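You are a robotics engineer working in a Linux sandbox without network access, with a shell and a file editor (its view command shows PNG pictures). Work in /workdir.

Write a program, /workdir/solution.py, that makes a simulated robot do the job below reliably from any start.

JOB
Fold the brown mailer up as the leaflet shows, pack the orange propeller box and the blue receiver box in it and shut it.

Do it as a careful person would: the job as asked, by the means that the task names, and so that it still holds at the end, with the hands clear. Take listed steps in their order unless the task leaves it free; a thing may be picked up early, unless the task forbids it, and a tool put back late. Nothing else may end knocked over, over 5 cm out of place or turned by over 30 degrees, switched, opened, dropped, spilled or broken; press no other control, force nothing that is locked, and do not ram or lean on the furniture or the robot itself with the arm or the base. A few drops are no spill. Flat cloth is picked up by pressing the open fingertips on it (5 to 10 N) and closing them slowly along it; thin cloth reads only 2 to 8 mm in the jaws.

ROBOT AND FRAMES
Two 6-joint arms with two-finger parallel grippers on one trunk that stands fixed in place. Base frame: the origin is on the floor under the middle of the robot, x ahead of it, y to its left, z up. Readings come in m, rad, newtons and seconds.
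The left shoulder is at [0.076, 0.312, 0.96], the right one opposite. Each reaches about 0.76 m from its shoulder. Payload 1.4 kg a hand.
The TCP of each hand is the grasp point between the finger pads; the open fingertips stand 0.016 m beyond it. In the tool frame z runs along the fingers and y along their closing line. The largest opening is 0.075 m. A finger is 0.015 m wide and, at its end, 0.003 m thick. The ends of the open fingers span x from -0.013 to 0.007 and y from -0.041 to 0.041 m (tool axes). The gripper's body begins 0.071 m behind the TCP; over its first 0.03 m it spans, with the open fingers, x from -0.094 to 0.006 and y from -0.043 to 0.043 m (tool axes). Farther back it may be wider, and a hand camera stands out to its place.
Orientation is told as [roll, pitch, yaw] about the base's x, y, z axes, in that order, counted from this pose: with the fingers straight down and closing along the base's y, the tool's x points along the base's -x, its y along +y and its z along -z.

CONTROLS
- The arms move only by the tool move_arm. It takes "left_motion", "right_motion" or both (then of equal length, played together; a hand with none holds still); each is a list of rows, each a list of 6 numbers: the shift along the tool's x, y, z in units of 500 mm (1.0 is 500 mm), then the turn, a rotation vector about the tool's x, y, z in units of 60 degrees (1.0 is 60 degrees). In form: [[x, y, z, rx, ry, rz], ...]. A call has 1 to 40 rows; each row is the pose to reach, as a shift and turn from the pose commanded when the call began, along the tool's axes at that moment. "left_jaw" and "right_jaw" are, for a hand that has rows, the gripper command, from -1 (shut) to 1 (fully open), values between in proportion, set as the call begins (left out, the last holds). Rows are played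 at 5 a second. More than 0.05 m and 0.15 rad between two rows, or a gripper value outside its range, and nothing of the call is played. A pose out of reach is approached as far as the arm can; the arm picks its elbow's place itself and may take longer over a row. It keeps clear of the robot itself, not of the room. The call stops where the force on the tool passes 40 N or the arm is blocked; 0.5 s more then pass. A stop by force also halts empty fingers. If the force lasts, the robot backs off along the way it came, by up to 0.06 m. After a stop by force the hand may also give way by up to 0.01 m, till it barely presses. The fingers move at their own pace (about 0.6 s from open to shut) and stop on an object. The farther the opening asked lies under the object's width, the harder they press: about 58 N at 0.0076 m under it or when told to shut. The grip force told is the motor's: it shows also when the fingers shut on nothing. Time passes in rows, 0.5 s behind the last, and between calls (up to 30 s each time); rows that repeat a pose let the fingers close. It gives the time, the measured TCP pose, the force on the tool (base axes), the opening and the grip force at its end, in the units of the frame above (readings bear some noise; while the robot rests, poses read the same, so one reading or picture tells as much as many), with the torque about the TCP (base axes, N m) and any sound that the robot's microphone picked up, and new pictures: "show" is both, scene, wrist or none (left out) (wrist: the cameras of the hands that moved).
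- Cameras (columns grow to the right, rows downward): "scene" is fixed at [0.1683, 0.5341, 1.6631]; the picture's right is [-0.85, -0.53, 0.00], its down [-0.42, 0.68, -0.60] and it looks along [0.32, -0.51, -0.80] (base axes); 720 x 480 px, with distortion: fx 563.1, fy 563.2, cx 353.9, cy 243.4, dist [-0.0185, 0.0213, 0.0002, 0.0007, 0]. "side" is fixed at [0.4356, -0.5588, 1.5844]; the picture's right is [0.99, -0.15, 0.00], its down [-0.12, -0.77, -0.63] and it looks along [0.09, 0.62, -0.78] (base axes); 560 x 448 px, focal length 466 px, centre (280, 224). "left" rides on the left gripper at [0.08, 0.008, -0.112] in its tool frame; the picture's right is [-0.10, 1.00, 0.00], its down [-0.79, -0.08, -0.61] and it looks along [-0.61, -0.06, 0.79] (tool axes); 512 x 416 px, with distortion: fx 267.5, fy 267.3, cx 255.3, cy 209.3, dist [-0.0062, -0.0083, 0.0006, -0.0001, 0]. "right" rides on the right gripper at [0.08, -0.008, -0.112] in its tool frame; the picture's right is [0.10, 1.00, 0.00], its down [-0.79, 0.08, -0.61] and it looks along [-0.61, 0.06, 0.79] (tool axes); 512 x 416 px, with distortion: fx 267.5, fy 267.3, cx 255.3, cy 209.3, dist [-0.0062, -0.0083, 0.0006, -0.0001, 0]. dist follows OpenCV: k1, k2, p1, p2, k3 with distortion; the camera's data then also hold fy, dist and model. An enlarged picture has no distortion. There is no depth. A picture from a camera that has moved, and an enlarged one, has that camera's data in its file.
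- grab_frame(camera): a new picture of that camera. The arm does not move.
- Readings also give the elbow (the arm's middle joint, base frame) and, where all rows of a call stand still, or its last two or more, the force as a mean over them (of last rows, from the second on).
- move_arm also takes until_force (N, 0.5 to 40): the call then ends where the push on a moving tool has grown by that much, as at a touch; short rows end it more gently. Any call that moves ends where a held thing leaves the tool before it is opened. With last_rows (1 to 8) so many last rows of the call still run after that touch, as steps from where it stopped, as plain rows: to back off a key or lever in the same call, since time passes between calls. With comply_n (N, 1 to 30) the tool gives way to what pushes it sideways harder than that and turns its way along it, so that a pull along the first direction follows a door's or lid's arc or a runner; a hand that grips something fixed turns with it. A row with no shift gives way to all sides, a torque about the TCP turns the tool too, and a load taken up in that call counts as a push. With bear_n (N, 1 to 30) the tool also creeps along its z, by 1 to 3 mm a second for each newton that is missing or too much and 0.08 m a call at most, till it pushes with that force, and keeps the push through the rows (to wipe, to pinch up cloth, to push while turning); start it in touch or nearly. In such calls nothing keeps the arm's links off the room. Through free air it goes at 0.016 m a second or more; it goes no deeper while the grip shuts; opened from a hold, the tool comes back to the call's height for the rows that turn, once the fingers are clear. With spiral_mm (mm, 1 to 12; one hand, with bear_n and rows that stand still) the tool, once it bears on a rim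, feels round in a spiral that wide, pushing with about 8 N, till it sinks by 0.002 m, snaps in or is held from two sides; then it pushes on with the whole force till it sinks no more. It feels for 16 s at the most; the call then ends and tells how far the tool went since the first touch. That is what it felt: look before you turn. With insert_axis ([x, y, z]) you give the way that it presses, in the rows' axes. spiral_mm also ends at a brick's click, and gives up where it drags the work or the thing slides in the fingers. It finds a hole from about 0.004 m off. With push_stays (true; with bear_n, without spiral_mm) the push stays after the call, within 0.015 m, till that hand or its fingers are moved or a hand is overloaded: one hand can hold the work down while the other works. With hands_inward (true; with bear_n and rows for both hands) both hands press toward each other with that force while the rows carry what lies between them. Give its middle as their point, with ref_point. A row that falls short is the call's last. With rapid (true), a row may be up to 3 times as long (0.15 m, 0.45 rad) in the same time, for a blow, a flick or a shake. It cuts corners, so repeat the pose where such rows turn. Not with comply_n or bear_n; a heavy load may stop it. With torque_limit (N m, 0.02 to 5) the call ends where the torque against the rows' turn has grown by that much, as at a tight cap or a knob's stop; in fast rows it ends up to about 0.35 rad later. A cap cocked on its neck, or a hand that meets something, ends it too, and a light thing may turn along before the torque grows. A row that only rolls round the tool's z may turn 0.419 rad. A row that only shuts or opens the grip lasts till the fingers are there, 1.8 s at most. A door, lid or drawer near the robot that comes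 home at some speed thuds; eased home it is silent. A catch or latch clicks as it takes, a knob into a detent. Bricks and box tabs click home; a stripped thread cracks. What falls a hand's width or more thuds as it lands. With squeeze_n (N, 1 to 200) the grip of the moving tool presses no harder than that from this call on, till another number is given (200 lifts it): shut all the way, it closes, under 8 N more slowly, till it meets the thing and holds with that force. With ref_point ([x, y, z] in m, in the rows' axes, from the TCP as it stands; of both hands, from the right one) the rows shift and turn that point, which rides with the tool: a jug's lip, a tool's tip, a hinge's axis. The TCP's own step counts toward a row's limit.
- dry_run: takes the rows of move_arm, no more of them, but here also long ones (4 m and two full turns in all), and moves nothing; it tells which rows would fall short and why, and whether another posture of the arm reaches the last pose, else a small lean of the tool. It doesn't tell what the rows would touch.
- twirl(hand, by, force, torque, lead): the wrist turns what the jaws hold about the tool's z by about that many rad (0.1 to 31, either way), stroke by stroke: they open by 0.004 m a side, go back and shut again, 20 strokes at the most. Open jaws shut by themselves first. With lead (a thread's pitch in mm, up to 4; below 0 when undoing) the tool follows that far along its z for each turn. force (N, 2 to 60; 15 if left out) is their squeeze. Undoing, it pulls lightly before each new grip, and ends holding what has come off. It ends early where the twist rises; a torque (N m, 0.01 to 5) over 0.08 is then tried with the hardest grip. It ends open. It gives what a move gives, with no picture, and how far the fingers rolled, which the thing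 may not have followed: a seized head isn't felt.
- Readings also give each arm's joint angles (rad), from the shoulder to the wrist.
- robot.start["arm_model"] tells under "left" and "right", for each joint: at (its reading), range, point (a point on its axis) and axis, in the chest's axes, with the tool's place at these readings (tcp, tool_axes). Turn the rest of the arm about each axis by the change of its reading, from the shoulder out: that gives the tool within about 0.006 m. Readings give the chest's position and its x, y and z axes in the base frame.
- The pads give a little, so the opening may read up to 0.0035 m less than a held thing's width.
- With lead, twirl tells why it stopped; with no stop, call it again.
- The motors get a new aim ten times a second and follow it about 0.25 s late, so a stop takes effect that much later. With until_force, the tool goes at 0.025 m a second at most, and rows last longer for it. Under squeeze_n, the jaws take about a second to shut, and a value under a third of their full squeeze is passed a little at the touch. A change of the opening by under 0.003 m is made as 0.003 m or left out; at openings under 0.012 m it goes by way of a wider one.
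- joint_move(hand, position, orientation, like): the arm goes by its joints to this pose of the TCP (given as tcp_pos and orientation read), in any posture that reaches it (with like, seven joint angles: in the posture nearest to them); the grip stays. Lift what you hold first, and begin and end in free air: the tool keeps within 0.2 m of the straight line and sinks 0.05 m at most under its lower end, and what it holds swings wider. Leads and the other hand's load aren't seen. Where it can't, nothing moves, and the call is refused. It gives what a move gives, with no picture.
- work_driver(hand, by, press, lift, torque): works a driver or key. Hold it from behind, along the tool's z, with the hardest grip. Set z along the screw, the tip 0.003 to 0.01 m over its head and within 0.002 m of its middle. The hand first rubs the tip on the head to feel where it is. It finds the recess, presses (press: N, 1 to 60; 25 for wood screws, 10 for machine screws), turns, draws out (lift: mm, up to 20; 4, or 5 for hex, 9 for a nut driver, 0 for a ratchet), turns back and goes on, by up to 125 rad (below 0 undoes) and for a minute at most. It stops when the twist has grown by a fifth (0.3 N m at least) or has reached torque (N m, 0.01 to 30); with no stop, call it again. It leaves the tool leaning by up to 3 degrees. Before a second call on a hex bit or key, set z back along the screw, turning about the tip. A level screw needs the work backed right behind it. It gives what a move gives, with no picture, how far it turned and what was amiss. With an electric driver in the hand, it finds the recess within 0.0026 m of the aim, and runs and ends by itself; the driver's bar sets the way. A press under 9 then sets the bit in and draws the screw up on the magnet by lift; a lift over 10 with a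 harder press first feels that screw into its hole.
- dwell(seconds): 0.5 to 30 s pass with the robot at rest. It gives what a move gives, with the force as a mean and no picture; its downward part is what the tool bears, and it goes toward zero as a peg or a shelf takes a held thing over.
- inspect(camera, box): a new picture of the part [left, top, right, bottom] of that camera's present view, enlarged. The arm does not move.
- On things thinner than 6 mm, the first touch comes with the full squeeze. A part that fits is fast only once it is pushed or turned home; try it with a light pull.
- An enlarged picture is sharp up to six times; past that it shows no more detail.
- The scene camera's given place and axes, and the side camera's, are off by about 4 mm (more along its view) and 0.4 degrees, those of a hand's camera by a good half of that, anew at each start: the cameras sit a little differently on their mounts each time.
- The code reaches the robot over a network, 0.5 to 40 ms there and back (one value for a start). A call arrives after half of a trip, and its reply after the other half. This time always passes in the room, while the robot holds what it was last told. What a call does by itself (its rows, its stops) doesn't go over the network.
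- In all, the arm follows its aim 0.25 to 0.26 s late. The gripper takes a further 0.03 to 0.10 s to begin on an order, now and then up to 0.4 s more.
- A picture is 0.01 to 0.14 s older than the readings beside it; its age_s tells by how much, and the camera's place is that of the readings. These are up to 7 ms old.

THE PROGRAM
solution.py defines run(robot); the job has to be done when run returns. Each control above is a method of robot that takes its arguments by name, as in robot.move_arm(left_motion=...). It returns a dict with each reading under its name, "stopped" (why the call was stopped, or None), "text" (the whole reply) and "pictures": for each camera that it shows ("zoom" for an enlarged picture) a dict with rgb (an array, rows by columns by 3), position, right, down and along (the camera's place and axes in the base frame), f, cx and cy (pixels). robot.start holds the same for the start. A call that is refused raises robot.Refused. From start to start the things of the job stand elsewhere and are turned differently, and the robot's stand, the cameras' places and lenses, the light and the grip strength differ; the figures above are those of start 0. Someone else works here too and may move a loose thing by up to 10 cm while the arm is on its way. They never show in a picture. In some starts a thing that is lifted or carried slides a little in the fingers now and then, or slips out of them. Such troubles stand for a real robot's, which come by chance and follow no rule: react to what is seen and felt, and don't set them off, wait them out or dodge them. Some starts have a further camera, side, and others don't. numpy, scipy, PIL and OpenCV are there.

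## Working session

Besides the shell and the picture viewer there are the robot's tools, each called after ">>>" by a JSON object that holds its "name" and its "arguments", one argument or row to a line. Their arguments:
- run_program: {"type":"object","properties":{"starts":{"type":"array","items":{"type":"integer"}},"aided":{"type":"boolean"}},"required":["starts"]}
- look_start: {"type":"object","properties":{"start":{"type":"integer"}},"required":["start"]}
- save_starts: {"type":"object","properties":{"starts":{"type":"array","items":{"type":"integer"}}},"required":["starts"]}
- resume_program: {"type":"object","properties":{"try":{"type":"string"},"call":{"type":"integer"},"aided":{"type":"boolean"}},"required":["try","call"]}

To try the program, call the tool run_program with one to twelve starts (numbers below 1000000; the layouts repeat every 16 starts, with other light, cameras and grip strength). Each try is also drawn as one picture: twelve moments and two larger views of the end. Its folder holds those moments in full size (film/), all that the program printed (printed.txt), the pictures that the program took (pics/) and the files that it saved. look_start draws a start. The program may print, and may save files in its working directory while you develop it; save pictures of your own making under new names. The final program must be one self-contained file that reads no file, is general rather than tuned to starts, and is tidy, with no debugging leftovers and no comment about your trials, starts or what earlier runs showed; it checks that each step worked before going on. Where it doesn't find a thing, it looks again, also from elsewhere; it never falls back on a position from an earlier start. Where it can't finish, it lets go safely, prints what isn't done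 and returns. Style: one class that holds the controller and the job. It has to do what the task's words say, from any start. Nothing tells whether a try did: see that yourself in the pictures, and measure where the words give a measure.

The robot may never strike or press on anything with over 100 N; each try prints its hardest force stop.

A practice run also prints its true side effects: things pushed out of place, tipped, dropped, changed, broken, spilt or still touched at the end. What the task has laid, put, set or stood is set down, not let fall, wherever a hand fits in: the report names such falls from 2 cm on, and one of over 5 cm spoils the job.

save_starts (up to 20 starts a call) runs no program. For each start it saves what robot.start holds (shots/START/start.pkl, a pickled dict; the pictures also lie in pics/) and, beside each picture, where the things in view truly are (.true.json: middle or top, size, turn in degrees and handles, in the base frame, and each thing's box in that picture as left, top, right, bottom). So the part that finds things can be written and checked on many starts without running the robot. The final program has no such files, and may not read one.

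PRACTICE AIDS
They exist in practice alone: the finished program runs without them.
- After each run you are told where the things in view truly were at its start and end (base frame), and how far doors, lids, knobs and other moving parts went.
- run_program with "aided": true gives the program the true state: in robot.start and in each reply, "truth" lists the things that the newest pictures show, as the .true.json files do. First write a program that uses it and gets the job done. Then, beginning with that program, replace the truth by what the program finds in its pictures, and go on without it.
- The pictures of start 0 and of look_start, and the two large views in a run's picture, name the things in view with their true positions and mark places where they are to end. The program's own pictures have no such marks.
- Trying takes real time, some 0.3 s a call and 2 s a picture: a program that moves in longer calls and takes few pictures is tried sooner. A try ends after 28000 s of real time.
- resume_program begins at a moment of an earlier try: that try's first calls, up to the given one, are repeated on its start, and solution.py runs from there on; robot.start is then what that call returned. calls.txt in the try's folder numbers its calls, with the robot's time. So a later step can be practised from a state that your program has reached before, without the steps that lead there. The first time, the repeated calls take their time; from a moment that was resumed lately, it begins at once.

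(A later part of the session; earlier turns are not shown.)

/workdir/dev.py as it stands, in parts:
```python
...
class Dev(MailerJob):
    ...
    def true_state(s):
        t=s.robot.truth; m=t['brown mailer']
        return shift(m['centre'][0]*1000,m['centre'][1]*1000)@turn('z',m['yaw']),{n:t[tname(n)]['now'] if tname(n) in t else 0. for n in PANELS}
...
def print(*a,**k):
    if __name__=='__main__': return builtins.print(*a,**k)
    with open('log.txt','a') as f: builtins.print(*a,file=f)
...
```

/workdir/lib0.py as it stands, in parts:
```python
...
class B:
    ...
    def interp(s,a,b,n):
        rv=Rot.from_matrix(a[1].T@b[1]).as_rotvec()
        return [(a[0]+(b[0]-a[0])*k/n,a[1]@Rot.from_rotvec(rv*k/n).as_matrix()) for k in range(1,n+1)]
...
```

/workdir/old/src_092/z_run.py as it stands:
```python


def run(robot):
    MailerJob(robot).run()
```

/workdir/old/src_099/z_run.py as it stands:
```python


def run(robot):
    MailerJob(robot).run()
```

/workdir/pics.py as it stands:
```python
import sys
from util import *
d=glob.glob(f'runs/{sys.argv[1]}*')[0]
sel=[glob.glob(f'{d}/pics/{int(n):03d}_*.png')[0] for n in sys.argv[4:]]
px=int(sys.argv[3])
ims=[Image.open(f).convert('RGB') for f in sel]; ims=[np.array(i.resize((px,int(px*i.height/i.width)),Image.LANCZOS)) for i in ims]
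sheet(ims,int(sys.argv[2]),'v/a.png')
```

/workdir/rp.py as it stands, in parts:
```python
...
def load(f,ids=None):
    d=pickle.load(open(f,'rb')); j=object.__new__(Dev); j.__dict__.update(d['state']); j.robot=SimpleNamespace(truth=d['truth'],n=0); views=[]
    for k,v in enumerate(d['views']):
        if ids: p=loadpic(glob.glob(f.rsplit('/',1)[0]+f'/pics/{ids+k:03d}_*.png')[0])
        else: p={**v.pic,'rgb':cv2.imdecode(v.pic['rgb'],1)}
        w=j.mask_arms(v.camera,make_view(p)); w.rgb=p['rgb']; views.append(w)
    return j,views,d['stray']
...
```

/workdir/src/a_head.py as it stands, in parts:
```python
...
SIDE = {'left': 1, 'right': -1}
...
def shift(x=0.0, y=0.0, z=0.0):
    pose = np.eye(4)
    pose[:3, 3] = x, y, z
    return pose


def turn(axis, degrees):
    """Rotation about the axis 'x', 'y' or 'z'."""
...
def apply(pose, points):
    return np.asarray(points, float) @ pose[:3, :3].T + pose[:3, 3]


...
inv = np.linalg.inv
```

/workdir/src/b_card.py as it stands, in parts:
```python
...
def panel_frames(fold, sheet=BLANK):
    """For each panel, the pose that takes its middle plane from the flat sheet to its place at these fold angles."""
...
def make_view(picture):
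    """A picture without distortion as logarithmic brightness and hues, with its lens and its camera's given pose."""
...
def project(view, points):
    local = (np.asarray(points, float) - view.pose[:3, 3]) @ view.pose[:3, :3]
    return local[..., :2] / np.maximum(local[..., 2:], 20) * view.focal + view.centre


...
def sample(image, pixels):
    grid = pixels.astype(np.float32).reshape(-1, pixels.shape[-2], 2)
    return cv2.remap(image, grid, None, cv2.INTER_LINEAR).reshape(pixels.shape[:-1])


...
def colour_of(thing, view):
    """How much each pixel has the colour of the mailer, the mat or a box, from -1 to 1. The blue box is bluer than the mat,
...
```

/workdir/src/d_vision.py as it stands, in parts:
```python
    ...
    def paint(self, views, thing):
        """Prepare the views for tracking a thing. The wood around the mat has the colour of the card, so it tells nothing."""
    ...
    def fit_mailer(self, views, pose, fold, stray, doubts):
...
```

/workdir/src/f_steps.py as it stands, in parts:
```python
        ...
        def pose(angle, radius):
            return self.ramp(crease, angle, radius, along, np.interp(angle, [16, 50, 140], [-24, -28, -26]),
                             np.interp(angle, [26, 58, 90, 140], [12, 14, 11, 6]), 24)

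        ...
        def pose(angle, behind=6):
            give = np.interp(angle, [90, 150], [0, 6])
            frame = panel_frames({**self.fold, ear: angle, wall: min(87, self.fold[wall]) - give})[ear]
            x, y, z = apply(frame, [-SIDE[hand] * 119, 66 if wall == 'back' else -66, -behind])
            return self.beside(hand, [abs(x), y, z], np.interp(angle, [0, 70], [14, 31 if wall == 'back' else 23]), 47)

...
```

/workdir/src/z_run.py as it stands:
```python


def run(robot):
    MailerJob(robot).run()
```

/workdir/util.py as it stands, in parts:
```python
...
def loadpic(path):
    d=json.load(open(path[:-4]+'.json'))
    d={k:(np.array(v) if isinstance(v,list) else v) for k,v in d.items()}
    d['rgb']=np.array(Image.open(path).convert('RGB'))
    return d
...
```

```bash
cd /workdir && ls runs/099_start113/pics | sed -n '235,300p' | tr '\n' ' '; sed -n '445,456p' runs/099_start113/calls.txt; cat util.py | head -40; cat off.py | head -40
```

```text
445_left.json 445_left.png 446_zoom.json 446_zoom.png 464_left.json 464_left.png 465_zoom.json 465_zoom.png 466_zoom.json 466_zoom.png 478_right.json 478_right.png 479_zoom.json 479_zoom.png 480_zoom.json 480_zoom.png 497_right.json 497_right.png 498_zoom.json 498_zoom.png 499_zoom.json 499_zoom.png 502_left.json 502_left.png 503_right.json 503_right.png 506_left.json 506_left.png 507_right.json 507_right.png 509_scene.json 509_scene.png 510_right.json 510_right.png 511_left.json 511_left.png 512_side.json 512_side.png 515_right.json 515_right.png 524_left.json 524_left.png 525_right.json 525_right.png 535_left.json 535_left.png 536_right.json 536_right.png 552_right.json 552_right.png 553_zoom.json 553_zoom.png 554_zoom.json 554_zoom.png 563_left.json 563_left.png 564_right.json 564_right.png 565_zoom.json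 565_zoom.png 580_left.json 580_left.png 581_zoom.json 581_zoom.png 590_left.json 590_left.png 445 876.5 s move_arm
446 878.2 s move_arm
447 879.3 s move_arm
448 880.6 s move_arm
449 882.2 s move_arm
450 885.5 s move_arm
451 885.6 s grab_frame
452 885.6 s inspect
453 885.7 s inspect
454 892.1 s move_arm
455 894.7 s move_arm
456 894.7 s grab_frame
import json,pickle,numpy as np,cv2,glob,os
from PIL import Image
def loadpic(path):
    d=json.load(open(path[:-4]+'.json'))
    d={k:(np.array(v) if isinstance(v,list) else v) for k,v in d.items()}
    d['rgb']=np.array(Image.open(path).convert('RGB'))
    return d
def project(p,P):
    d=np.asarray(P,float)-p['position']
    z=d@p['along']; x=d@p['right']/z; y=d@p['down']/z
    if 'dist' in p:
        k1,k2,p1,p2,k3=p['dist']; r2=x*x+y*y; s=1+k1*r2+k2*r2*r2+k3*r2**3
        x,y=x*s+2*p1*x*y+p2*(r2+2*x*x), y*s+p1*(r2+2*y*y)+2*p2*x*y
    return np.stack([p['f']*x+p['cx'],p.get('fy',p['f'])*y+p['cy']],-1)
def ortho(p,o,yaw,xr,yr,res,z=0.742):
    xs=np.arange(xr[0],xr[1],res); ys=np.arange(yr[1],yr[0],-res)
    X,Y=np.meshgrid(xs,ys); c,s=np.cos(yaw),np.sin(yaw)
    P=np.stack([o[0]+c*X-s*Y,o[1]+s*X+c*Y,np.full_like(X,z)],-1)
    uv=project(p,P).astype(np.float32)
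    return cv2.remap(p['rgb'],uv[...,0],uv[...,1],cv2.INTER_CUBIC)
def truth(i):
    th={}
    for f in glob.glob(f'shots/{i}/pics/*.true.json'):
        for t in json.load(open(f))['things']: th[t['name']]=t
    return th
def sheet(ims,cols,path,scale=1):
    ims=[Image.open(i).convert('RGB') if isinstance(i,str) else Image.fromarray(i) for i in ims]
    if scale!=1: ims=[i.resize((int(i.width*scale),int(i.height*scale)),Image.LANCZOS) for i in ims]
    w=max(i.width for i in ims); h=max(i.height for i in ims)
    W=Image.new('RGB',(w*cols,h*((len(ims)+cols-1)//cols)))
    for j,i in enumerate(ims): W.paste(i,(j%cols*w,j//cols*h))
    W.save(path)
import glob,pickle,sys
exec(''.join(open(f).read() for f in sorted(glob.glob('/workdir/src/*.py')) if not f.endswith('z_run.py'))+"\nCK=''\n"+open('/workdir/dev.py').read())
class Stub:
    Refused=Exception
    def __init__(s,i): s.start=pickle.load(open(f'/workdir/shots/{i}/start.pkl','rb'))
def drawj(j,clouds,ang,c=(0,0,100),half=240,px=400):
    T=pframes(ang); out=[]
    for V in (np.array([[1,0,0],[0,1,0]]),np.array([[1,0,0],[0,0,1]]),np.array([[0,1,0],[0,0,1]])):
        im=np.full((px,px,3),255,np.uint8); f=lambda P:(((P-c)@V.T)*[1,-1]*px/2/half+px/2).astype(np.int32)
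        for P,col in zip(clouds,((0,0,255),(255,0,0),(0,160,0))):
            for u in f(apply(inv(j.mailer),P)): cv2.circle(im,tuple(map(int,u)),0,col,-1)
        for n in PANELS: cv2.polylines(im,[f(apply(T[n],PANELS[n][3]))],True,(0,90,150),1,cv2.LINE_AA)
        out.append(im)
    return np.hstack(out)
def report(j,tag,ang,**hands):
    P={h:cloud(j,h,T,w) for h,(T,w) in hands.items()}
    print(tag,*[f"{h[0]}: slack {j.joints_for(h,hands[h][0])[1]:.2f} shelf {shelfgap(P[h]):.0f} z {P[h][len(_F)*2:,2].min():.0f} {cardgap(j,P[h],ang)}" for h in P],*(['gap',round(cKDTree(P['left']).query(P['right'])[0].min())] if len(P)>1 else []))
    return list(P.values())
class Off(Dev):
    """ideal robot, no physics"""
    def play(s,paths,jaws=None,**o):
        n=max(map(len,paths.values())); w={h:(jaws or {}).get(h,s.opening(h)) for h in SIDE}; lo=dict(gap=999,shelf=999,slack=9); s.robot.n+=1
        for i in sorted({*range(0,n,2),n-1}):
            T={h:paths[h][min(i,len(paths[h])-1)] if h in paths else s.aim[h] for h in SIDE}
            P={h:cloud(s,h,T[h],w[h]) for h in SIDE}
            lo['gap']=min(lo['gap'],cKDTree(P['left']).query(P['right'][::2],distance_upper_bound=40)[0].min())
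            for h in paths: lo['shelf']=min(lo['shelf'],shelfgap(P[h])); lo['slack']=min(lo['slack'],s.joints_for(h,T[h])[1])
        if lo['gap']<14 or lo['shelf']<6 or lo['slack']<.04:
            import traceback; print('WARN',[f'{f.name}:{f.lineno}' for f in traceback.extract_stack()[-5:-1]],list(paths),{k:round(float(v),2) for k,v in lo.items()})
        for h in paths: s.aim[h]=paths[h][-1]; s.reply[h+'_grip_width']=w[h]/1000
        return True
    def tip(s,h): return s.aim[h] if hasattr(s,'aim') else MailerJob.tip(s,h)
    def press(s,*a,**k): return True
    def say(s,*a,**k): pass
    def cheat(s,*a,**k): pass
    def resync(s,h): pass
    def check(s,n): pass
def offjob(run=None,ck=None,i=2):
    st=Stub(i); st.dwell=lambda **k:None; j=Off(Proxy(st)); j.reply=dict(j.reply)
    if run:
```

```bash
cd /workdir && python pics.py 099_start113 2 640 502 503 506 507
```

```text
(no output)
```

View /workdir/v/a.png

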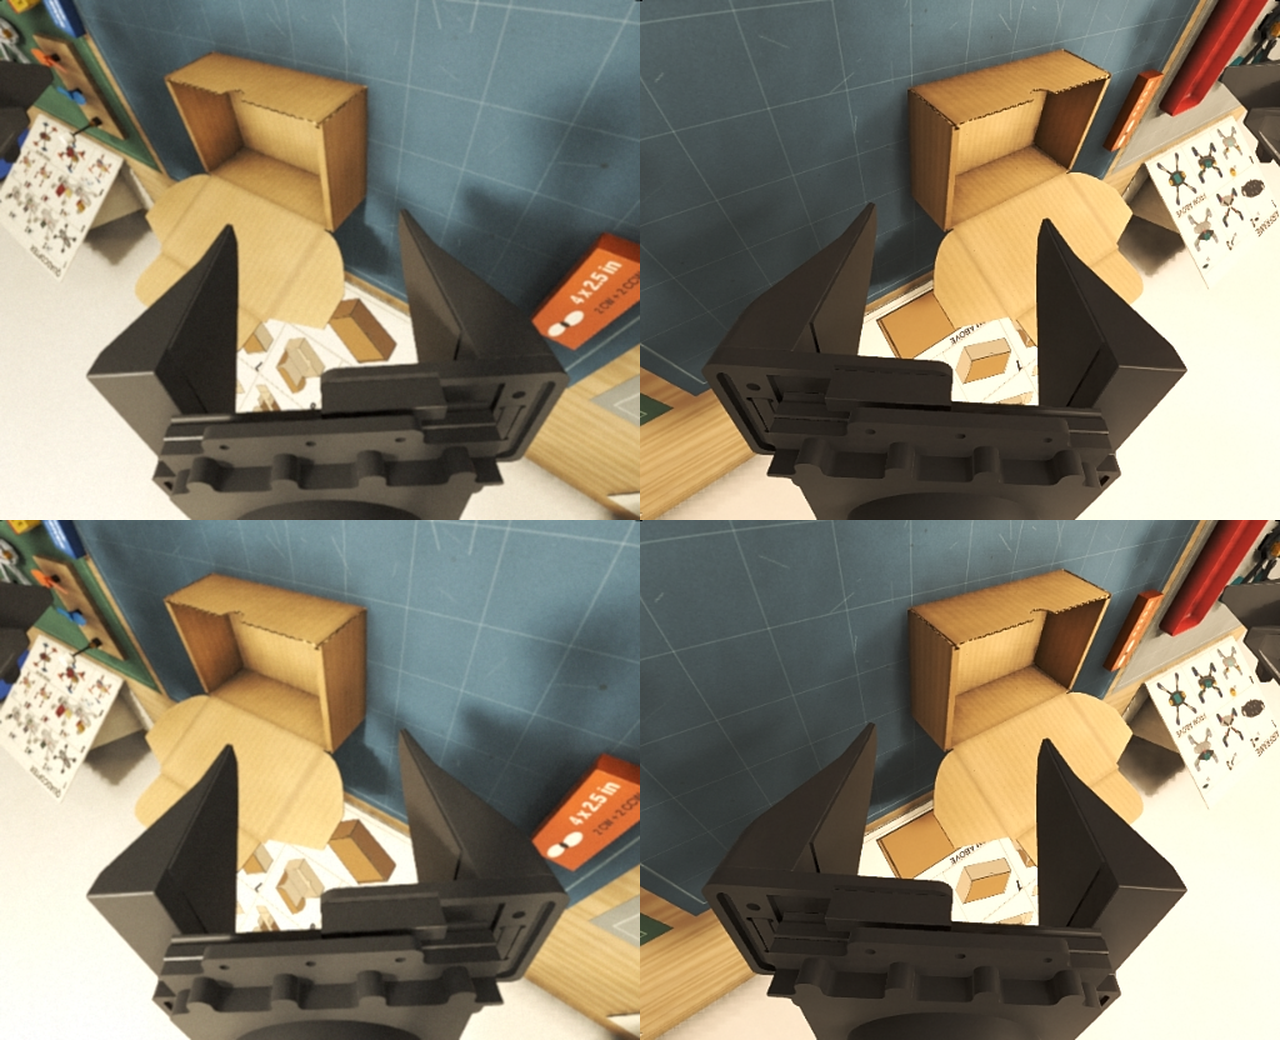

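```bash
cd /workdir && cat dev.py | head -120; ls runs | wc -l; grep -h "packed" runs/*/log.txt | head -60
```

```text
# ---- development harness
import pickle, base64, zlib, time
from scipy.spatial import cKDTree
np.set_printoptions(precision=1,suppress=True,linewidth=200)
class Proxy:
    def __init__(s,r,n=0): s.dry=0; s._r=r; s.n=n; s.start=r.start; s.Refused=r.Refused; s.truth={}; s.note(r.start)
    def note(s,o):
        for t in o.get('truth',[]) if isinstance(o,dict) else []: s.truth[t['name']]=t
    def __getattr__(s,k):
        f=getattr(s._r,k)
        def g(**kw):
            if k=='move_arm' and getattr(s,'dry',0):
                t=s._r.dry_run(**{a:b for a,b in kw.items() if a.endswith('motion')})['text']; s.n+=1
                if 'short' in t and 'no row' not in t.lower(): print('DRY',s.n,'gap',round(s.dry),t[:150])
            s.n+=1; o=f(**kw); s.note(o)
            if k in('inspect','grab_frame'): s.pic=o['pictures']['zoom' if k=='inspect' else kw['camera']]
            if k=='move_arm':
                if o['stopped']: print('STOP',s.n,o['stopped'][:150])
                elif not o['text'].startswith('time_s'): print('NOTE',s.n,o['text'].split('time_s')[0][:250])
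                for w in ('click','thud','crack','sound'):
                    if w in o['text']: i=o['text'].find(w); print('SOUND',s.n,o['text'][max(0,i-30):i+50].replace('\n',' ')); break
            return o
        return g
def _i(v): return ','.join(str(round(float(x))) for x in v)
def tname(n):
    return 'brown mailer '+{'front':'front wall','back':'back wall','tuck':'tuck flap'}.get(n,n).replace('outer','outer wall').replace('inner','inner wall').replace(' top',' wall top').replace('wing','lid wing')
def _box(lo,hi,st):
    g=[np.linspace(a,b,max(2,int(np.ceil((b-a)/st))+1)) for a,b in zip(lo,hi)]
    P=np.stack(np.meshgrid(*g,indexing='ij'),-1).reshape(-1,3); return P[((P==lo)|(P==hi)).any(1)]
def _cyl(a,b,r,st):
    a,b=np.array(a,float),np.array(b,float); d=b-a; L=np.linalg.norm(d); d/=L
    u=np.cross(d,[.3,.5,.81]); u/=np.linalg.norm(u); v=np.cross(d,u); t=np.linspace(0,2*np.pi,int(2*np.pi*r/st)+1)[:-1]
    ring=np.outer(np.cos(t),u)+np.outer(np.sin(t),v)
    return np.vstack([a+d*s+ring*r for s in np.linspace(0,L,int(L/st)+2)]+[a+ring[::2]*r/2,b+ring[::2]*r/2,[a,b]])
def _fing():
    P=[]
    for d in np.r_[0,3,7,np.arange(12,85,6)]:
        x0=np.interp(d,[0,16,40,58,68,72,90],[-8,-20,-40,-60,-90,-95,-95]); x1=np.interp(d,[0,30],[4.5,6]); t=np.interp(d,[0,30,75,90],[3,9.5,25,25])
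        for x in np.linspace(x0,x1,int((x1-x0)/7)+2):
            tt=3+(t-3)*np.clip((x-x0)/(-20-x0+1e-9),.45,1) if x<-20 else t
            P+=[(x,0,-d),(x,tt,-d)]+([(x,tt/2,-d)] if tt>10 and x in(x0,x1) else [])
    return np.array(P)
_F=_fing()
_B={sg:np.vstack([_box([-94,-43,-101],[6,43,-87],10),_cyl([-48,0,-101],[-48,0,-206],30,11),_box([-104,-15,-128],[-80,15,-91],10),_box([-15,-6+8*sg,-135],[66,6+8*sg,-123],12),_box([66,-13+8*sg,-146],[97,13+8*sg,-115],10)]) for sg in(1,-1)}
def cloud(j,h,T,w,arm=True):
    P=apply(T,np.vstack([_F+[0,w/2,0],(_F+[0,w/2,0])*[1,-1,1],_B[SIDE[h]]]))
    if not arm: return P
    S,E,G,W,_=j.links(h,j.solve(h,T)[0]); y=S[:3,1]; A=lambda F,*p:apply(F,p)
    return np.vstack([P,_cyl(A(G,25,0,-74),A(G,90,0,-74),33,14),_cyl(A(G,35,0,-44),G[:3,3],30,16),_cyl(G[:3,3]-y*42,G[:3,3]+y*42,36,16),_cyl(G[:3,3],A(E,-60,0,0),36,20),_cyl(E[:3,3]-y*50,E[:3,3]+y*50,50,22)])
PANELS={n:(a,b,c,np.c_[o,np.zeros(len(o))]) for n,(a,b,c,o) in mailer_panels().items()}
def pframes(ang):
    T={}
    for n,(par,c,a,_) in PANELS.items():
        H=turn('z',a)@shift(c); T[n]=shift(z=.75) if par is None else T[par]@H@turn('y',-ang.get(n,0))@inv(H)
    return T
def polydist(P,poly):
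    a=poly[:,:2]; b=np.roll(a,-1,0); d=b-a; v=P[:,None,:2]-a
    t=np.clip((v*d).sum(-1)/(d*d).sum(-1),0,1); e=np.linalg.norm(v-t[...,None]*d,axis=-1).min(1)
    cr=((a[:,1]>P[:,None,1])!=(b[:,1]>P[:,None,1]))&(v[...,0]<v[...,1]*d[:,0]/(d[:,1]+1e-12))
    return np.hypot(np.where(cr.sum(1)%2,0,e),P[:,2])
def shelfgap(P):
    e=np.stack([P[:,0]-172,P[:,2]-155],1); return (np.linalg.norm(np.maximum(e,0),axis=1)+np.minimum(e.max(1),0)).min()
def cardgap(j,P,ang,lim=12):
    T=pframes(ang); g={n:polydist(apply(inv(j.mailer@T[n]),P),PANELS[n][3]).min() for n in PANELS}
    return {n:round(float(v)) for n,v in g.items() if v<lim}
class Dev(MailerJob):
    AIDED=True; CHECK=True
    def play(s,paths,jaws=None,**o):
        if s.CHECK:
            n=max(map(len,paths.values())); w={h:(jaws or {}).get(h,s.opening(h)) for h in SIDE}; lo=dict(gap=999,shelf=999,slack=9)
            for i in sorted({*range(0,n,3),n-1}):
                T={h:paths[h][min(i,len(paths[h])-1)] if h in paths else s.aim[h] for h in SIDE}
                P={h:cloud(s,h,T[h],w[h]) for h in SIDE}
                lo['gap']=min(lo['gap'],cKDTree(P['left']).query(P['right'][::2],distance_upper_bound=60)[0].min())
                for h in paths: lo['shelf']=min(lo['shelf'],shelfgap(P[h])); lo['slack']=min(lo['slack'],s.joints_for(h,T[h])[1])
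            s.robot.dry=lo['gap']<45 and lo['gap']
            if lo['gap']<12 or lo['shelf']<3 or lo['slack']<.02: print('WARN',s.robot.n+1,list(paths),{k:round(float(v),2) for k,v in lo.items()})
        r=MailerJob.play(s,paths,jaws,**o)
        for h in paths:
            e=s.tip(h)[:3,3]-s.aim[h][:3,3]
            if np.linalg.norm(e)>20 and len(paths[h])>1 and paths[h][-1] is paths[h][-2]: print('FAR',s.robot.n,h,e,np.round(s.reply[h+'_force']))
        return r
    def local_tip(s,h): return inv(s.mailer)@s.tip(h)
    def usecal(s,st):
        for h in SIDE:
            c=CAL[st,h]; tool=shift(z=-16)@twist(np.r_[np.array(c['tp'])*1000,c['tr']])@shift(z=16)
            s.error[h]=np.r_[c['off'],c['sag'],untwist(tool),np.array(c['bp'])*1000,c['br']]; s.aim[h]=s.true_pose(h,s.command[h])
    def zoom(s,p=(0,0,30),half=150,cam=None):
        cam=cam or getattr(s,'CAM','scene'); pics=s.__dict__.setdefault('_pics',{})
        if cam not in pics: pics[cam]={k:v for k,v in s.robot.grab_frame(camera=cam)['pictures'][cam].items() if k!='rgb'}
        c=pics[cam]; d=(apply(s.mailer,p)+[0,0,740])/1000-c['position']; z=d@c['along']; u,v=c['f']*(d@c['right'])/z+c['cx'],c['f']*(d@c['down'])/z+c['cy']; r=c['f']*half/1000/z
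        W,H=(720,480) if cam=='scene' else (560,448)
        return s.robot.inspect(camera=cam,box=[int(max(0,u-r)),int(max(0,v-r)),int(min(W,u+r)),int(min(H,v+r))])
    def true_state(s):
        t=s.robot.truth; m=t['brown mailer']
        return shift(m['centre'][0]*1000,m['centre'][1]*1000)@turn('z',m['yaw']),{n:t[tname(n)]['now'] if tname(n) in t else 0. for n in PANELS}
    def true_boxes(s):
        for n,k in (('orange','orange propeller box'),('blue','blue receiver box')):
            t=s.robot.truth[k]; s.box[n]=shift(t['centre'][0]*1000,t['centre'][1]*1000,t['foot_top_z'][0]*1000-740)@turn('z',t['yaw'])
    def boxes(s):
        keep=dict(s.box); s.true_boxes(); M=s.true_state()[0]
        print({n:(_i((inv(M)@b)[:3,3]),round(heading((inv(M)@b)[:,0]))) for n,b in s.box.items()}); s.box=keep
    def cheat(s,*a,**k):
        s.zoom(*a,**k); s.mailer,s.fold=s.true_state()
    def say(s,tag,hands='',parts=(),pic=None):
        if not getattr(s,'VERB',0): return
        if pic is not None: s.zoom(*pic)
        out=[s.robot.n,tag]
        for h in SIDE:
            if h[0] in hands:
                p=s.local_tip(h)[:3,3]; out+=[h[0],_i(p),'e',_i(p-(inv(s.mailer)@s.aim[h])[:3,3]),'F',_i(s.mailer[:3,:3].T@s.reply[h+'_force']),'w',round(s.opening(h))]
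        if parts and 'brown mailer' in s.robot.truth:
            M,f=s.true_state(); D=inv(s.mailer)@M; out+=['|',_i([f[n] for n in parts]),'|',_i([*D[:2,3],heading(D[:,0]),s.robot.truth['brown mailer']['tilt']])]
        for n,k in (('orange','orange propeller box'),('blue','blue receiver box')):
            if str(tag).endswith(n) and k in s.robot.truth: t=s.robot.truth[k]; out+=['box',_i(apply(inv(s.tip('left' if hands=='l' else 'right')),np.array(t['centre'])*1000-[0,0,740])),'tilt',t.get('tilt')]
        print(*out)
    def check(s,name):
        d={k:v for k,v in s.__dict__.items() if k not in('robot','reply','start','fixed')}; d['_fixed']={c:_strip(v) for c,v in s.fixed.items()}; d['_shape']={c:v.free.shape for c,v in s.fixed.items()}; d['_n']=s.robot.n; d['_reply']={k:v for k,v in s.reply.items() if k not in('pictures','truth','text')}; d['_truth']=s.robot.truth
        pickle.dump(d,open(f'ck_{name}.pkl','wb')); print('CK',name,s.robot.n,'t',s.reply['time_s'])
def begin(robot,cls=None):
182
503 packed orange 0,0,0
514 packed orange 0,0
525 packed orange 0,0
536 packed orange 0,0
547 packed orange 0,0
558 packed orange 0,0
569 packed orange 0,0
UNFINISHED the orange box is not packed
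510 packed orange 6,0,1,0
522 packed orange 19,0,1
548 packed orange 129,115,1
552 packed blue 0,0,0
579 packed blue 40,75,9
532 packed orange 0,0,0,1
545 packed orange 0,0,0,0
558 packed orange 0,0,0,0
571 packed orange 0,0,0,1
584 packed orange 0,0,0,0
597 packed orange 0,0,2,0
610 packed orange 0,0,1,1
UNFINISHED the orange box is not packed
499 packed orange 0,0,0,0
531 packed orange 92,125,60,90
536 packed blue 0,0,0,0
559 packed blue 40,72,91,86
730 packed orange 0,0,0,0
735 packed blue 0,0,0,0
525 moved -13,-5,-4 ['<lambda>', 'packed', 'watch']
525 packed orange 0,0,0,2
552 packed orange 123,125,3,78
557 packed blue 0,0,0,0
572 packed blue 0,0,0,0
596 packed blue 54,69,45,99
471 moved -26,-4,-2 ['<lambda>', 'packed', 'watch']
475 packed orange 0,0,0,0
502 packed orange 131,123,77,108
507 packed blue 0,0,0,0
531 packed blue 42,64,97,91
510 moved -28,-11,-6 ['<lambda>', 'packed', 'watch']
512 packed orange 0,0
537 packed orange 131,97
540 packed blue 0,0
562 packed blue 41,73
585 moved -31,-12,-6 ['<lambda>', 'packed', 'watch']
588 packed orange 0,0,5
619 packed orange 131,109,18
623 packed blue 0,0,0
646 packed blue 41,80,17
525 packed orange 0,0,0,0
552 packed orange 113,114,80,0
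557 packed blue 0,0,0,0
581 packed blue 47,47,91,7
511 packed orange 0,0,0,0
526 packed orange 0,0,0,0
553 packed orange 113,130,4,0
558 packed blue 0,0,0,0
582 packed blue 67,64,20,0
509 packed orange 111,93,7,55
514 packed blue 0,0,0,0
533 packed blue 0,0,0,0
```

```bash
cd /workdir && sed -n 120,200p dev.py; ls runs/*/look_*.pkl | wc -l; sed -n 103,128p src/b_card.py; sed -n 170,260p src/b_card.py
```

```text
def begin(robot,cls=None):
    if not CK: return (cls or Dev)(Proxy(robot))
    j=object.__new__(cls or Dev); j.robot=Proxy(robot); j.reply=robot.dwell(seconds=.5); restore(j,pickle.loads(zlib.decompress(base64.b64decode(CK[min(CK,key=lambda t:abs(t+.6-j.reply['time_s']))])))); j.robot.n+=1; return j
def restore(j,d):
    j.robot.n=d.pop('_n'); j.robot.truth=d.pop('_truth'); j.fixed=d.pop('_fixed'); last=d.pop('_reply')
    if 'left_tcp_pos' not in j.reply: j.reply=last
    for c,sh in d.pop('_shape').items(): j.fixed[c].light=j.fixed[c].free=np.ones(sh,np.float32)
    j.__dict__.update(d)
def _strip(v): return SimpleNamespace(**{k:x for k,x in v.__dict__.items() if k in('camera','given','pose','focal','centre','call','pic')})
def _see(s,*a):
    v=MailerJob.see(s,*a); v.call=s.robot.n; p=s.robot.pic; v.pic={**p,'rgb':cv2.imencode('.jpg',p['rgb'],[cv2.IMWRITE_JPEG_QUALITY,94,cv2.IMWRITE_JPEG_SAMPLING_FACTOR,cv2.IMWRITE_JPEG_SAMPLING_FACTOR_444])[1]}; return v
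def _note(s,kind,*a):
    t=s.robot.truth
    if kind=='box':
        name,score,found=a; k={'orange':'orange propeller box','blue':'blue receiver box'}[name]; o=[]
        if k in t: o=[s.box[name][:2,3]-np.array(t[k]['centre'][:2])*1000,round(wrap(heading(s.box[name][:,0])-t[k]['yaw'],180))]
        print(s.robot.n,'box',name,'%.2f %.2f'%(score,found),*o)
    if kind=='interrupted': print(s.robot.n,'INTERRUPTED',a[0],[f'{f.name}:{f.lineno}' for f in traceback.extract_tb(a[0].__traceback__)][1:6])
    if kind=='packed': print(s.robot.n,'packed',a[0],_i(np.array(a[1])*100))
    if kind=='sight': s.__dict__.setdefault('_q',[]).append(f'{a[0].camera[:2]}{a[1]*100:.0f}')
    if kind=='cal':
        print('sights',len(s._q),'worst',sorted(s._q,key=lambda q:q[2:])[:3]); s._q=[]
        pickle.dump(dict(sights=[(_strip(v),p,w) for v,p,w in a[0]],apexes=a[1],mailer=s.mailer,mat=s.mat,seat=s.seat,skew=s.skew,truth=t),open('cal_%d.pkl'%s.robot.n,'wb'))
    if kind=='look':
        views,stray,fit=a; found,pose,fold=fit.found,fit.pose,fit.fold; o=[]
        d={k:v for k,v in s.__dict__.items() if k not in('robot','fixed')}; d['reply']={k:v for k,v in s.reply.items() if k not in('pictures','truth','text')}
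        pickle.dump(dict(state=d,views=[_strip(v) for v in views],stray=stray,truth=t),open('look_%d.pkl'%s.robot.n,'wb'))
        if 'brown mailer' in t:
            M,f=s.true_state(); D=inv(M)@pose; e={n:round(fold[n]-f[n]) for n in f if abs(fold[n]-f[n])>(8 if 'ear' in n else 5)}
            o=[D[:2,3],round(heading(D[:,0])),e or '']
        if np.hypot(*fit.values[:2])>9 and stray<10 or abs(fit.values[2])>3.5 and stray<10: print(s.robot.n,'moved',_i(fit.values[:3]),[f.name for f in traceback.extract_stack()[-5:-2]])
        if not getattr(s,'QUIET',0) or found<.4 or stray==45 or o and (o[2] or np.abs(o[0]-s.__dict__.setdefault('_off',o[0])).max()>3): print(s.robot.n,'look',''.join(v.camera[1] for v in views),'%.2f'%found,*o)
Dev.see=_see; Dev.note=_note
STAGES=['prepare','clear_way','raise_front','raise_back','fold_ears','raise_sides','roll_sides','pack','fold_wings','fold_tuck','shut']
import builtins,traceback
def print(*a,**k):
    if __name__=='__main__': return builtins.print(*a,**k)
    with open('log.txt','a') as f: builtins.print(*a,file=f)
def stages(j,first=0,last=11):
    s=None
    try:
        for s in STAGES[first:last]:
            j.work_through(getattr(j,s)); j.check(s)
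            if s in STAGES[7:10]: j.boxes()
        if last==11: j.park(*SIDE)
        builtins.print('OK')
    except RuntimeError as e: print('UNFINISHED',e); builtins.print('UNFINISHED',s,e)
    except Exception: print(traceback.format_exc()); builtins.print('CRASH',s,traceback.format_exc()[-300:])
    print({n.replace('left ','L').replace('right ','R'):round(v) for n,v in j.true_state()[1].items() if abs(v)>2})
3013
def plan(views, feature, height=0.0):
    """The views' mean of a feature over the table, as seen from above; zero where none of them sees it."""
    points, total, weights = np.insert(PLAN, 2, height, -1), 0, 0.05
    for view in views:
        pixels = project(view, points)
        weight = sample(view.free, pixels)
        total, weights = total + weight * sample(feature(view), pixels), weights + weight
    return (total / weights).astype(np.float32)


def search(image, outline, border, step):
    """The pose at which an outline (a map at 1 mm) is best filled, and its border best left empty, in a plan image; and
    how well, up to 1."""
    outline = np.uint8(outline)
    ring = cv2.dilate(outline, np.ones((2 * border + 1,) * 2)) - outline
    weights = (outline / outline.sum() - ring / ring.sum()).astype(np.float32) * 8
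    span = np.arange(-1, 1.01, 1 / np.ceil(np.hypot(*np.argwhere(ring).T - 300).max() / 4))
    offsets = np.stack(np.meshgrid(*[span * (len(span) - 1) * 2] * 2, indexing='ij'), -1)
    best = -1, None
    for yaw in range(0, 360, step):
        template = sample(weights, offsets @ turn('z', yaw)[:2, :2] + 300)
        _, score, _, (column, row) = cv2.minMaxLoc(cv2.filter2D(image, -1, template, borderType=cv2.BORDER_CONSTANT))
        best = max(best, (score, shift(*PLAN[row, column]) @ turn('z', yaw)), key=lambda choice: choice[0])
    return best[::-1]


    outward = way[:, ::-1] * [-1, 1] * (facing[sheet.panel] / length)[:, None]
    return corners, middles, outward, shown * np.minimum(length / 6, 1) * (sample(view.free, middles) > 0.99)


def track(views, sheet, shape, doubt, pairs=()):
    """Fit a sheet to the views. `shape` gives its pose and fold angles from values that are expected to lie within `doubt`
    of zero; `pairs` of them are also tried against each other. Each view's `match` image tells how much a pixel speaks
    for the sheet (1) or against it (-1).
    Returns the values, their information matrix, the share of the outline that was found, and a score by which fits to
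    the same views compare."""
    def coarse_score(values):
        score = -0.3 * np.sum((values / doubt) ** 2)
        for view, (cover, edges) in zip(views, maps):
            corners, middles, outward, weight = draw(view, sheet, *shape(values))
            mask = np.zeros(cover.shape, np.uint8)
            for row in sheet.rows:
                cv2.fillPoly(mask, [np.clip(corners[row] * 4 - 6, -3e4, 3e4).astype(np.int32)], 1, shift=4)
            column, row = (np.round(middles[weight > 0]) // 2).astype(int).T
            slant = np.round(np.arctan2(*outward[weight > 0].T[::-1]) * 8 / np.pi).astype(int) % 8
            crowd = np.maximum(1 - cdist(middles[weight > 0], middles[weight > 0]) / 9, 0) @ weight[weight > 0]
            score += cover[mask > 0].sum() + weight[weight > 0] / np.maximum(crowd / 1.5, 1) @ edges[slant, row, column]
        return score

    def coarse_maps(view):
        slopes = np.array([[cv2.Sobel(image, -1, *order) / 4 for order in ((1, 0), (0, 1))] for image in (view.light, view.warmth)])
        across = np.array([np.linalg.norm(slopes[:, 0] * cos(slant) + slopes[:, 1] * sin(slant), axis=0)
                           for slant in np.arange(8) * 22.5])
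        edges = np.minimum(np.maximum(across - np.roll(across, 4, 0), 0) / 0.16, 1).astype(np.float32)
        edges = [cv2.GaussianBlur(cv2.dilate(edge, np.ones((3, 3))), (0, 0), 1.6)[::2, ::2] - 0.3 for edge in edges]
        return cv2.blur(view.match * view.free, (4, 4))[2::4, 2::4] / 6, np.array(edges)

    def find_edges(view, values, reach):
        _, middles, outward, weight = draw(view, sheet, *shape(values))
        steps = np.arange(-reach - 2.5, reach + 2.6, 0.5)
        lines = middles[:, None] + outward[:, None] * steps[:, None]
        light, warmth, match, free = (sample(image, lines) for image in (view.light, view.warmth, view.colour, view.free))
        strength = np.hypot(light[:, 7:-3] - light[:, 3:-7], warmth[:, 7:-3] - warmth[:, 3:-7])
        strength *= (match[:, :-10] > 0.25) * (free[:, 10:] > 0.99)
        steps = steps[5:-5]
        best = (np.minimum(strength, 0.3 + strength / 5) * np.exp(-0.5 * (steps / reach) ** 2)).argmax(1)
        near = strength ** 4 * (np.abs(steps - steps[best, None]) < 1.6)
        offset = near @ steps / (near.sum(1) + 1e-12)
        clearness = np.clip((strength[np.arange(len(best)), best] - 0.05) / 0.15, 0, 1)
        return middles + outward * offset[:, None], outward, weight, clearness

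    def misses(values):
        return np.concatenate([((draw(view, sheet, *shape(values))[1] - pixels) * outward).sum(1)
                               for view, (pixels, outward, *_) in zip(views, found)])

    maps, values, units = [coarse_maps(view) for view in views], np.zeros(len(doubt)), np.eye(len(doubt))
    ways = [*(units * doubt), *((units[a] - units[b]) * min(doubt[a], doubt[b]) for a, b in pairs)]
    for span, count in ((2.5, 13), (1.2, 9), (0.5, 7), (0.2, 7)):
        for way in ways:
            if span * way.max() > 3.2:
                values = max((values + way * step for step in np.linspace(-span, span, count)), key=coarse_score)
    for reach in (9, 6, 4, 3, 2, 2):
        found = [find_edges(view, values, reach) for view in views]
        weight, strength = (np.concatenate([edges[k] for edges in found]) for k in (2, 3))
        miss = misses(values)
        slope = np.array([misses(values + 0.05 * unit) - miss for unit in units]).T / 0.05
        step = np.zeros(len(doubt))
        for _ in range(5):
            trust = weight * strength / (1 + ((miss + slope @ step) / (reach / 3)) ** 2) / 4
            information = slope.T * trust @ slope + np.diag(doubt ** -2.0)
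            step = -np.linalg.solve(information, slope.T @ (trust * miss) + values / doubt ** 2)
        values = values + step
    share = 4 * trust.sum() / (weight.sum() + 10)
    return SimpleNamespace(values=values, information=information, found=share, score=coarse_score(values))
```

```bash
cd /workdir && cat > t13.py <<'EOF'
exec(open('rp.py').read())
out=[]; seen=set()
for f in sorted(glob.glob('runs/*/look_*.pkl'),key=lambda f:(f.split('/')[1],int(f.split('_')[-1][:-4]))):
    try: d=pickle.load(open(f,'rb'))
    except Exception as e: continue
    t=d['truth']; st=d['state']
    fo=st['fold']
    if 'orange propeller box' not in t or 'blue receiver box' not in t or 'brown mailer' not in t: continue
    if not all(fo.get(h+' inner')==90 for h in SIDE) or fo['lid']>5 or fo['right wing']>30: continue
    if not {'left','right'}<={v.camera for v in d['views']} or not hasattr(d['views'][0],'pic'): continue
    m=np.array(t['brown mailer']['centre'][:2]); lab=tuple(bool(np.linalg.norm(np.array(t[k]['centre'][:2])-m)<.06) for k in('orange propeller box','blue receiver box'))
    key=(f.split('/')[1].split('_')[-1],lab)
    if key in seen: continue
    seen.add(key); out.append((f,lab))
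print(len(out)); 
from collections import Counter; print(Counter(l for _,l in out)); print(sorted({f.split('/')[1].split('_')[-1] for f,_ in out}))
pickle.dump(out,open('packset.pkl','wb'))
EOF
time python t13.py
```

```text
140
Counter({(False, False): 48, (True, False): 45, (True, True): 45, (False, True): 2})
['start1', 'start11', 'start15', 'start16', 'start17', 'start18', 'start19', 'start2', 'start20', 'start21', 'start22', 'start23', 'start24', 'start25', 'start26', 'start27', 'start28', 'start29', 'start3', 'start30', 'start31', 'start35', 'start36', 'start37', 'start38', 'start4', 'start43', 'start46', 'start49', 'start5', 'start51', 'start52', 'start55', 'start56', 'start58', 'start59', 'start60', 'start62', 'start64', 'start65', 'start67', 'start69', 'start7', 'start72', 'start73', 'start77', 'start8', 'start9']
real	0m9.221s
user	0m1.830s
sys	0m0.812s
```

```bash
cd /workdir && cat > t14.py <<'EOF'
exec(open('rp.py').read())
S=pickle.load(open('packset.pkl','rb')); data=[]
for f,lab in S:
    try: j,views,_=load(f)
    except Exception as e: print('skip',f,e); continue
    M,fo=j.true_state()
    fit=j.fit_mailer(j.paint(views,'mailer'),j.mailer,j.fold,8,j.doubt)
    data.append(dict(name=f.split('/')[1],lab=lab,mailer=fit.pose,fold=fit.fold,views=[SimpleNamespace(**{k:getattr(v,k) for k in('camera','pose','focal','centre','free','rgb','light','warmth','green')}) for v in views]))
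for d in data:
    for v in d['views']:
        for k in('free','light','warmth','green'): setattr(v,k,getattr(v,k).astype(np.float16))
pickle.dump(data,open('/tmp/packdata.pkl','wb')); print(len(data))
EOF
time python t14.py; ls -la /tmp/packdata.pkl; for s in 100 101 102 104 105 106 107; do ls -d runs/092_start$s; done; ls runs/099_start108/pics/*.json | head -3; cat runs/099_start113/pics/502_left.json
```

```text
140
-rw-r--r-- 1 agent agent 1365864733 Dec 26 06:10 /tmp/packdata.pkl
runs/092_start100
runs/092_start101
runs/092_start102
runs/092_start104
runs/092_start105
runs/092_start106
runs/092_start107
runs/099_start108/pics/000_left.json
runs/099_start108/pics/000_right.json
runs/099_start108/pics/000_scene.json
{"position": [0.2619, 0.2201, 0.9577], "right": [0.0238, 0.8004, -0.599], "down": [0.6032, 0.4664, 0.6471], "along": [0.7972, -0.3767, -0.4716], "f": 267.5, "cx": 255.3, "cy": 209.3, "fy": 267.3, "dist": [-0.0062, -0.0083, 0.0006, -0.0001, 0], "model": "radial", "age_s": 0.038}
real	3m33.789s
user	3m25.838s
sys	0m7.525s
```

```bash
cd /workdir && cat > t15.py <<'EOF'
exec(open('rp.py').read())
data=pickle.load(open('/tmp/packdata.pkl','rb'))
def hues(rgb):
    r,g,b=np.log(rgb+12.).T; return r-g,g-b,(r+g+b)/3
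rows=[]
def gather(name,lab,mailer,fold,v):
    frames=panel_frames(fold)
    img=np.dstack([v.warmth.astype(np.float32)/2-v.green,v.warmth.astype(np.float32)/2+v.green,v.light]).astype(np.float32); free=v.free.astype(np.float32)
    def take(P):
        px=project(v,P); ok=sample(free,px)>.99
        return np.stack([sample(img[...,k].copy(),px) for k in range(3)],1),ok
    P=np.mgrid[-78:79:2,-48:49:2,18:19].reshape(3,-1).T.astype(float)
    eye=apply(inv(mailer),v.pose[:3,3]); rim=P+(eye-P)*(57-18)/(eye[2]-18)
    vis=(np.abs(rim[:,0])<80)&(np.abs(rim[:,1])<49)
    a,ok=take(apply(mailer,P))
    L=np.mgrid[-70:71:4,115:200:4,0:1].reshape(3,-1).T.astype(float)
    l,okl=take(apply(mailer@frames['lid'],L))
    return dict(name=name,lab=lab,cam=v.camera,P=P,a=a,ok=ok,vis=vis,lid=l[okl])
for d in data:
    for v in d['views']: rows.append(gather(d['name'],d['lab'],d['mailer'],d['fold'],v))
fold0=data[0]['fold']
j=load(pickle.load(open('packset.pkl','rb'))[0][0])[0]
for n,lab in ((502,(0,0)),(503,(0,0)),(524,(0,1)),(525,(0,1))):
    f=glob.glob(f'runs/099_start113/pics/{n}_*.png')[0]; v=make_view(loadpic(f)); v.camera=f.split('_')[-1][:-4]; v.free[int(.6*len(v.free)):]=0
    v.colour=v.match=colour_of('mailer',v)
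    fit=j.fit_mailer([v],shift(405,0)@turn('z',-90),fold0,25,{'lid':10.}); fit=j.fit_mailer([v],fit.pose,fit.fold,8,{'lid':10.}); print(n,fit.found)
    rows.append(gather('start113',tuple(map(bool,lab)),fit.pose,fit.fold,v))
pickle.dump(rows,open('packrows.pkl','wb'))
EOF
time python t15.py; cat > t16.py <<'EOF'
import pickle,numpy as np,cv2
rows=pickle.load(open('packrows.pkl','rb'))
ims=[]
for cams in (('left','right'),('scene','side')):
  row=[]
  for mode in (0,1):
    im=np.full((480,640,3),255,np.uint8)
    for r in rows:
        if r['cam'] not in cams or len(r['lid'])<30: continue
        ref=np.median(r['lid'],0)
        if r['lab']==(True,False): m=r['ok']&r['vis']&(np.abs(r['P'][:,0])<45)&(r['P'][:,1]>-10); c=(255,80,0)
        elif not r['lab'][0] and not r['lab'][1]: m=r['ok']&r['vis']; c=(0,0,255) if r['name']!='start113' else (0,170,0)
        else: continue
        a=r['a'][m][::7]
        for rg,gb,l in a:
            x=int((np.exp(l)-30)*3); y=int(400-(rg-mode*(ref[0]-.15))*400)
            if 0<=x<640 and 0<=y<480: cv2.circle(im,(x,y),1 if r['name']=='start113' else 0,c,-1)
    for y in np.arange(0,1,.1): cv2.putText(im,'%.1f'%y,(0,int(400-y*400)),0,.4,(0,0,0))
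    for x in range(50,240,25): cv2.putText(im,str(x),((x-30)*3,470),0,.4,(0,0,0))
    row.append(im)
  ims.append(np.hstack(row))
cv2.imwrite('v/a.png',np.vstack(ims)[...,::-1])
EOF
python t16.py
```

```text
502 0.30869273437617406
503 0.25844464463763805
524 0.3012460305089777
525 0.2565224899467822
real	0m6.856s
user	0m5.166s
sys	0m1.629s
```

View /workdir/v/a.png

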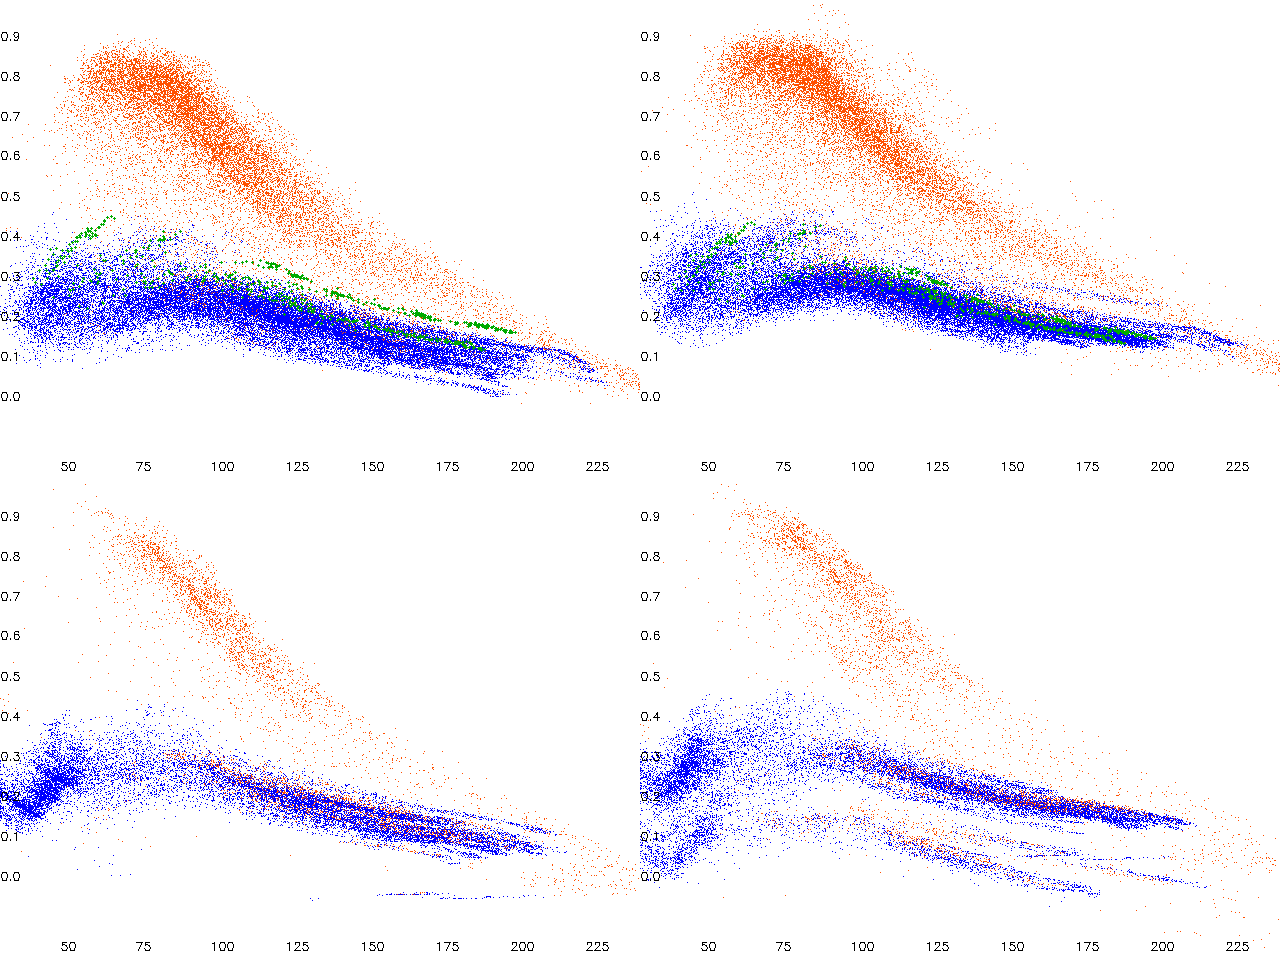

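```bash
cd /workdir && cat > t16.py <<'EOF'
import pickle,numpy as np,cv2
from collections import defaultdict
rows=pickle.load(open('packrows.pkl','rb'))
def ev(fn,k,area,tag):
    g=defaultdict(float)
    for r in rows:
        rg,gb,l=r['a'].T; m=r['ok']&fn(rg,gb,np.exp(l),r); key=(r['name'],r['lab']); g[key]=max(g[key],4*m.sum()/area)
    pos=sorted((round(v,2),n[-8:]) for (n,l),v in g.items() if l[k] and (k or not l[1])); neg=sorted((round(v,2),n[-8:]) for (n,l),v in g.items() if not l[k])
    print(tag,'pos',[(float(a),b) for a,b in pos[:4]],'neg',[(float(a),b) for a,b in neg[-4:]])
for a,b in ((.5,.26),(.5,.34),(.52,.38),(.55,.42),(.5,.5),(.55,.55)):
    ev(lambda rg,gb,l,r:(rg>np.interp(l,[90,145],[a,b]))&(gb>.46),0,110*64,f'{a} {b}')
EOF
python t16.py; grep -n "BOXES =" -A3 src/*.py
```

```text
0.5 0.26 pos [(0.49, '_start56'), (0.5, '_start73'), (0.51, '_start77'), (0.52, '_start72')] neg [(0.0, '_start73'), (0.0, '_start77'), (0.04, 'start113'), (0.2, 'start113')]
0.5 0.34 pos [(0.49, '_start56'), (0.5, '_start73'), (0.5, '_start77'), (0.51, '_start72')] neg [(0.0, '_start73'), (0.0, '_start77'), (0.0, 'start113'), (0.0, 'start113')]
0.52 0.38 pos [(0.49, '_start56'), (0.5, '_start73'), (0.5, '_start77'), (0.51, '_start72')] neg [(0.0, '_start73'), (0.0, '_start77'), (0.0, 'start113'), (0.0, 'start113')]
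0.55 0.42 pos [(0.42, '_start64'), (0.45, '_start16'), (0.45, '_start65'), (0.49, '_start56')] neg [(0.0, '_start73'), (0.0, '_start77'), (0.0, 'start113'), (0.0, 'start113')]
0.5 0.5 pos [(0.34, '_start64'), (0.41, '_start16'), (0.42, '_start60'), (0.44, '_start65')] neg [(0.0, '_start73'), (0.0, '_start77'), (0.0, 'start113'), (0.0, 'start113')]
0.55 0.55 pos [(0.23, '_start64'), (0.34, '_start58'), (0.34, '_start65'), (0.35, '_start16')] neg [(0.0, '_start73'), (0.0, '_start77'), (0.0, 'start113'), (0.0, 'start113')]
src/b_card.py:60:BOXES = {'orange': np.array([110.0, 38, 17]), 'blue': np.array([66.0, 46, 17])}
src/b_card.py-61-BOX_SHEETS = {name: make_sheet(box_panels(size)) for name, size in BOXES.items()}
src/b_card.py-62-
src/b_card.py-63-
```

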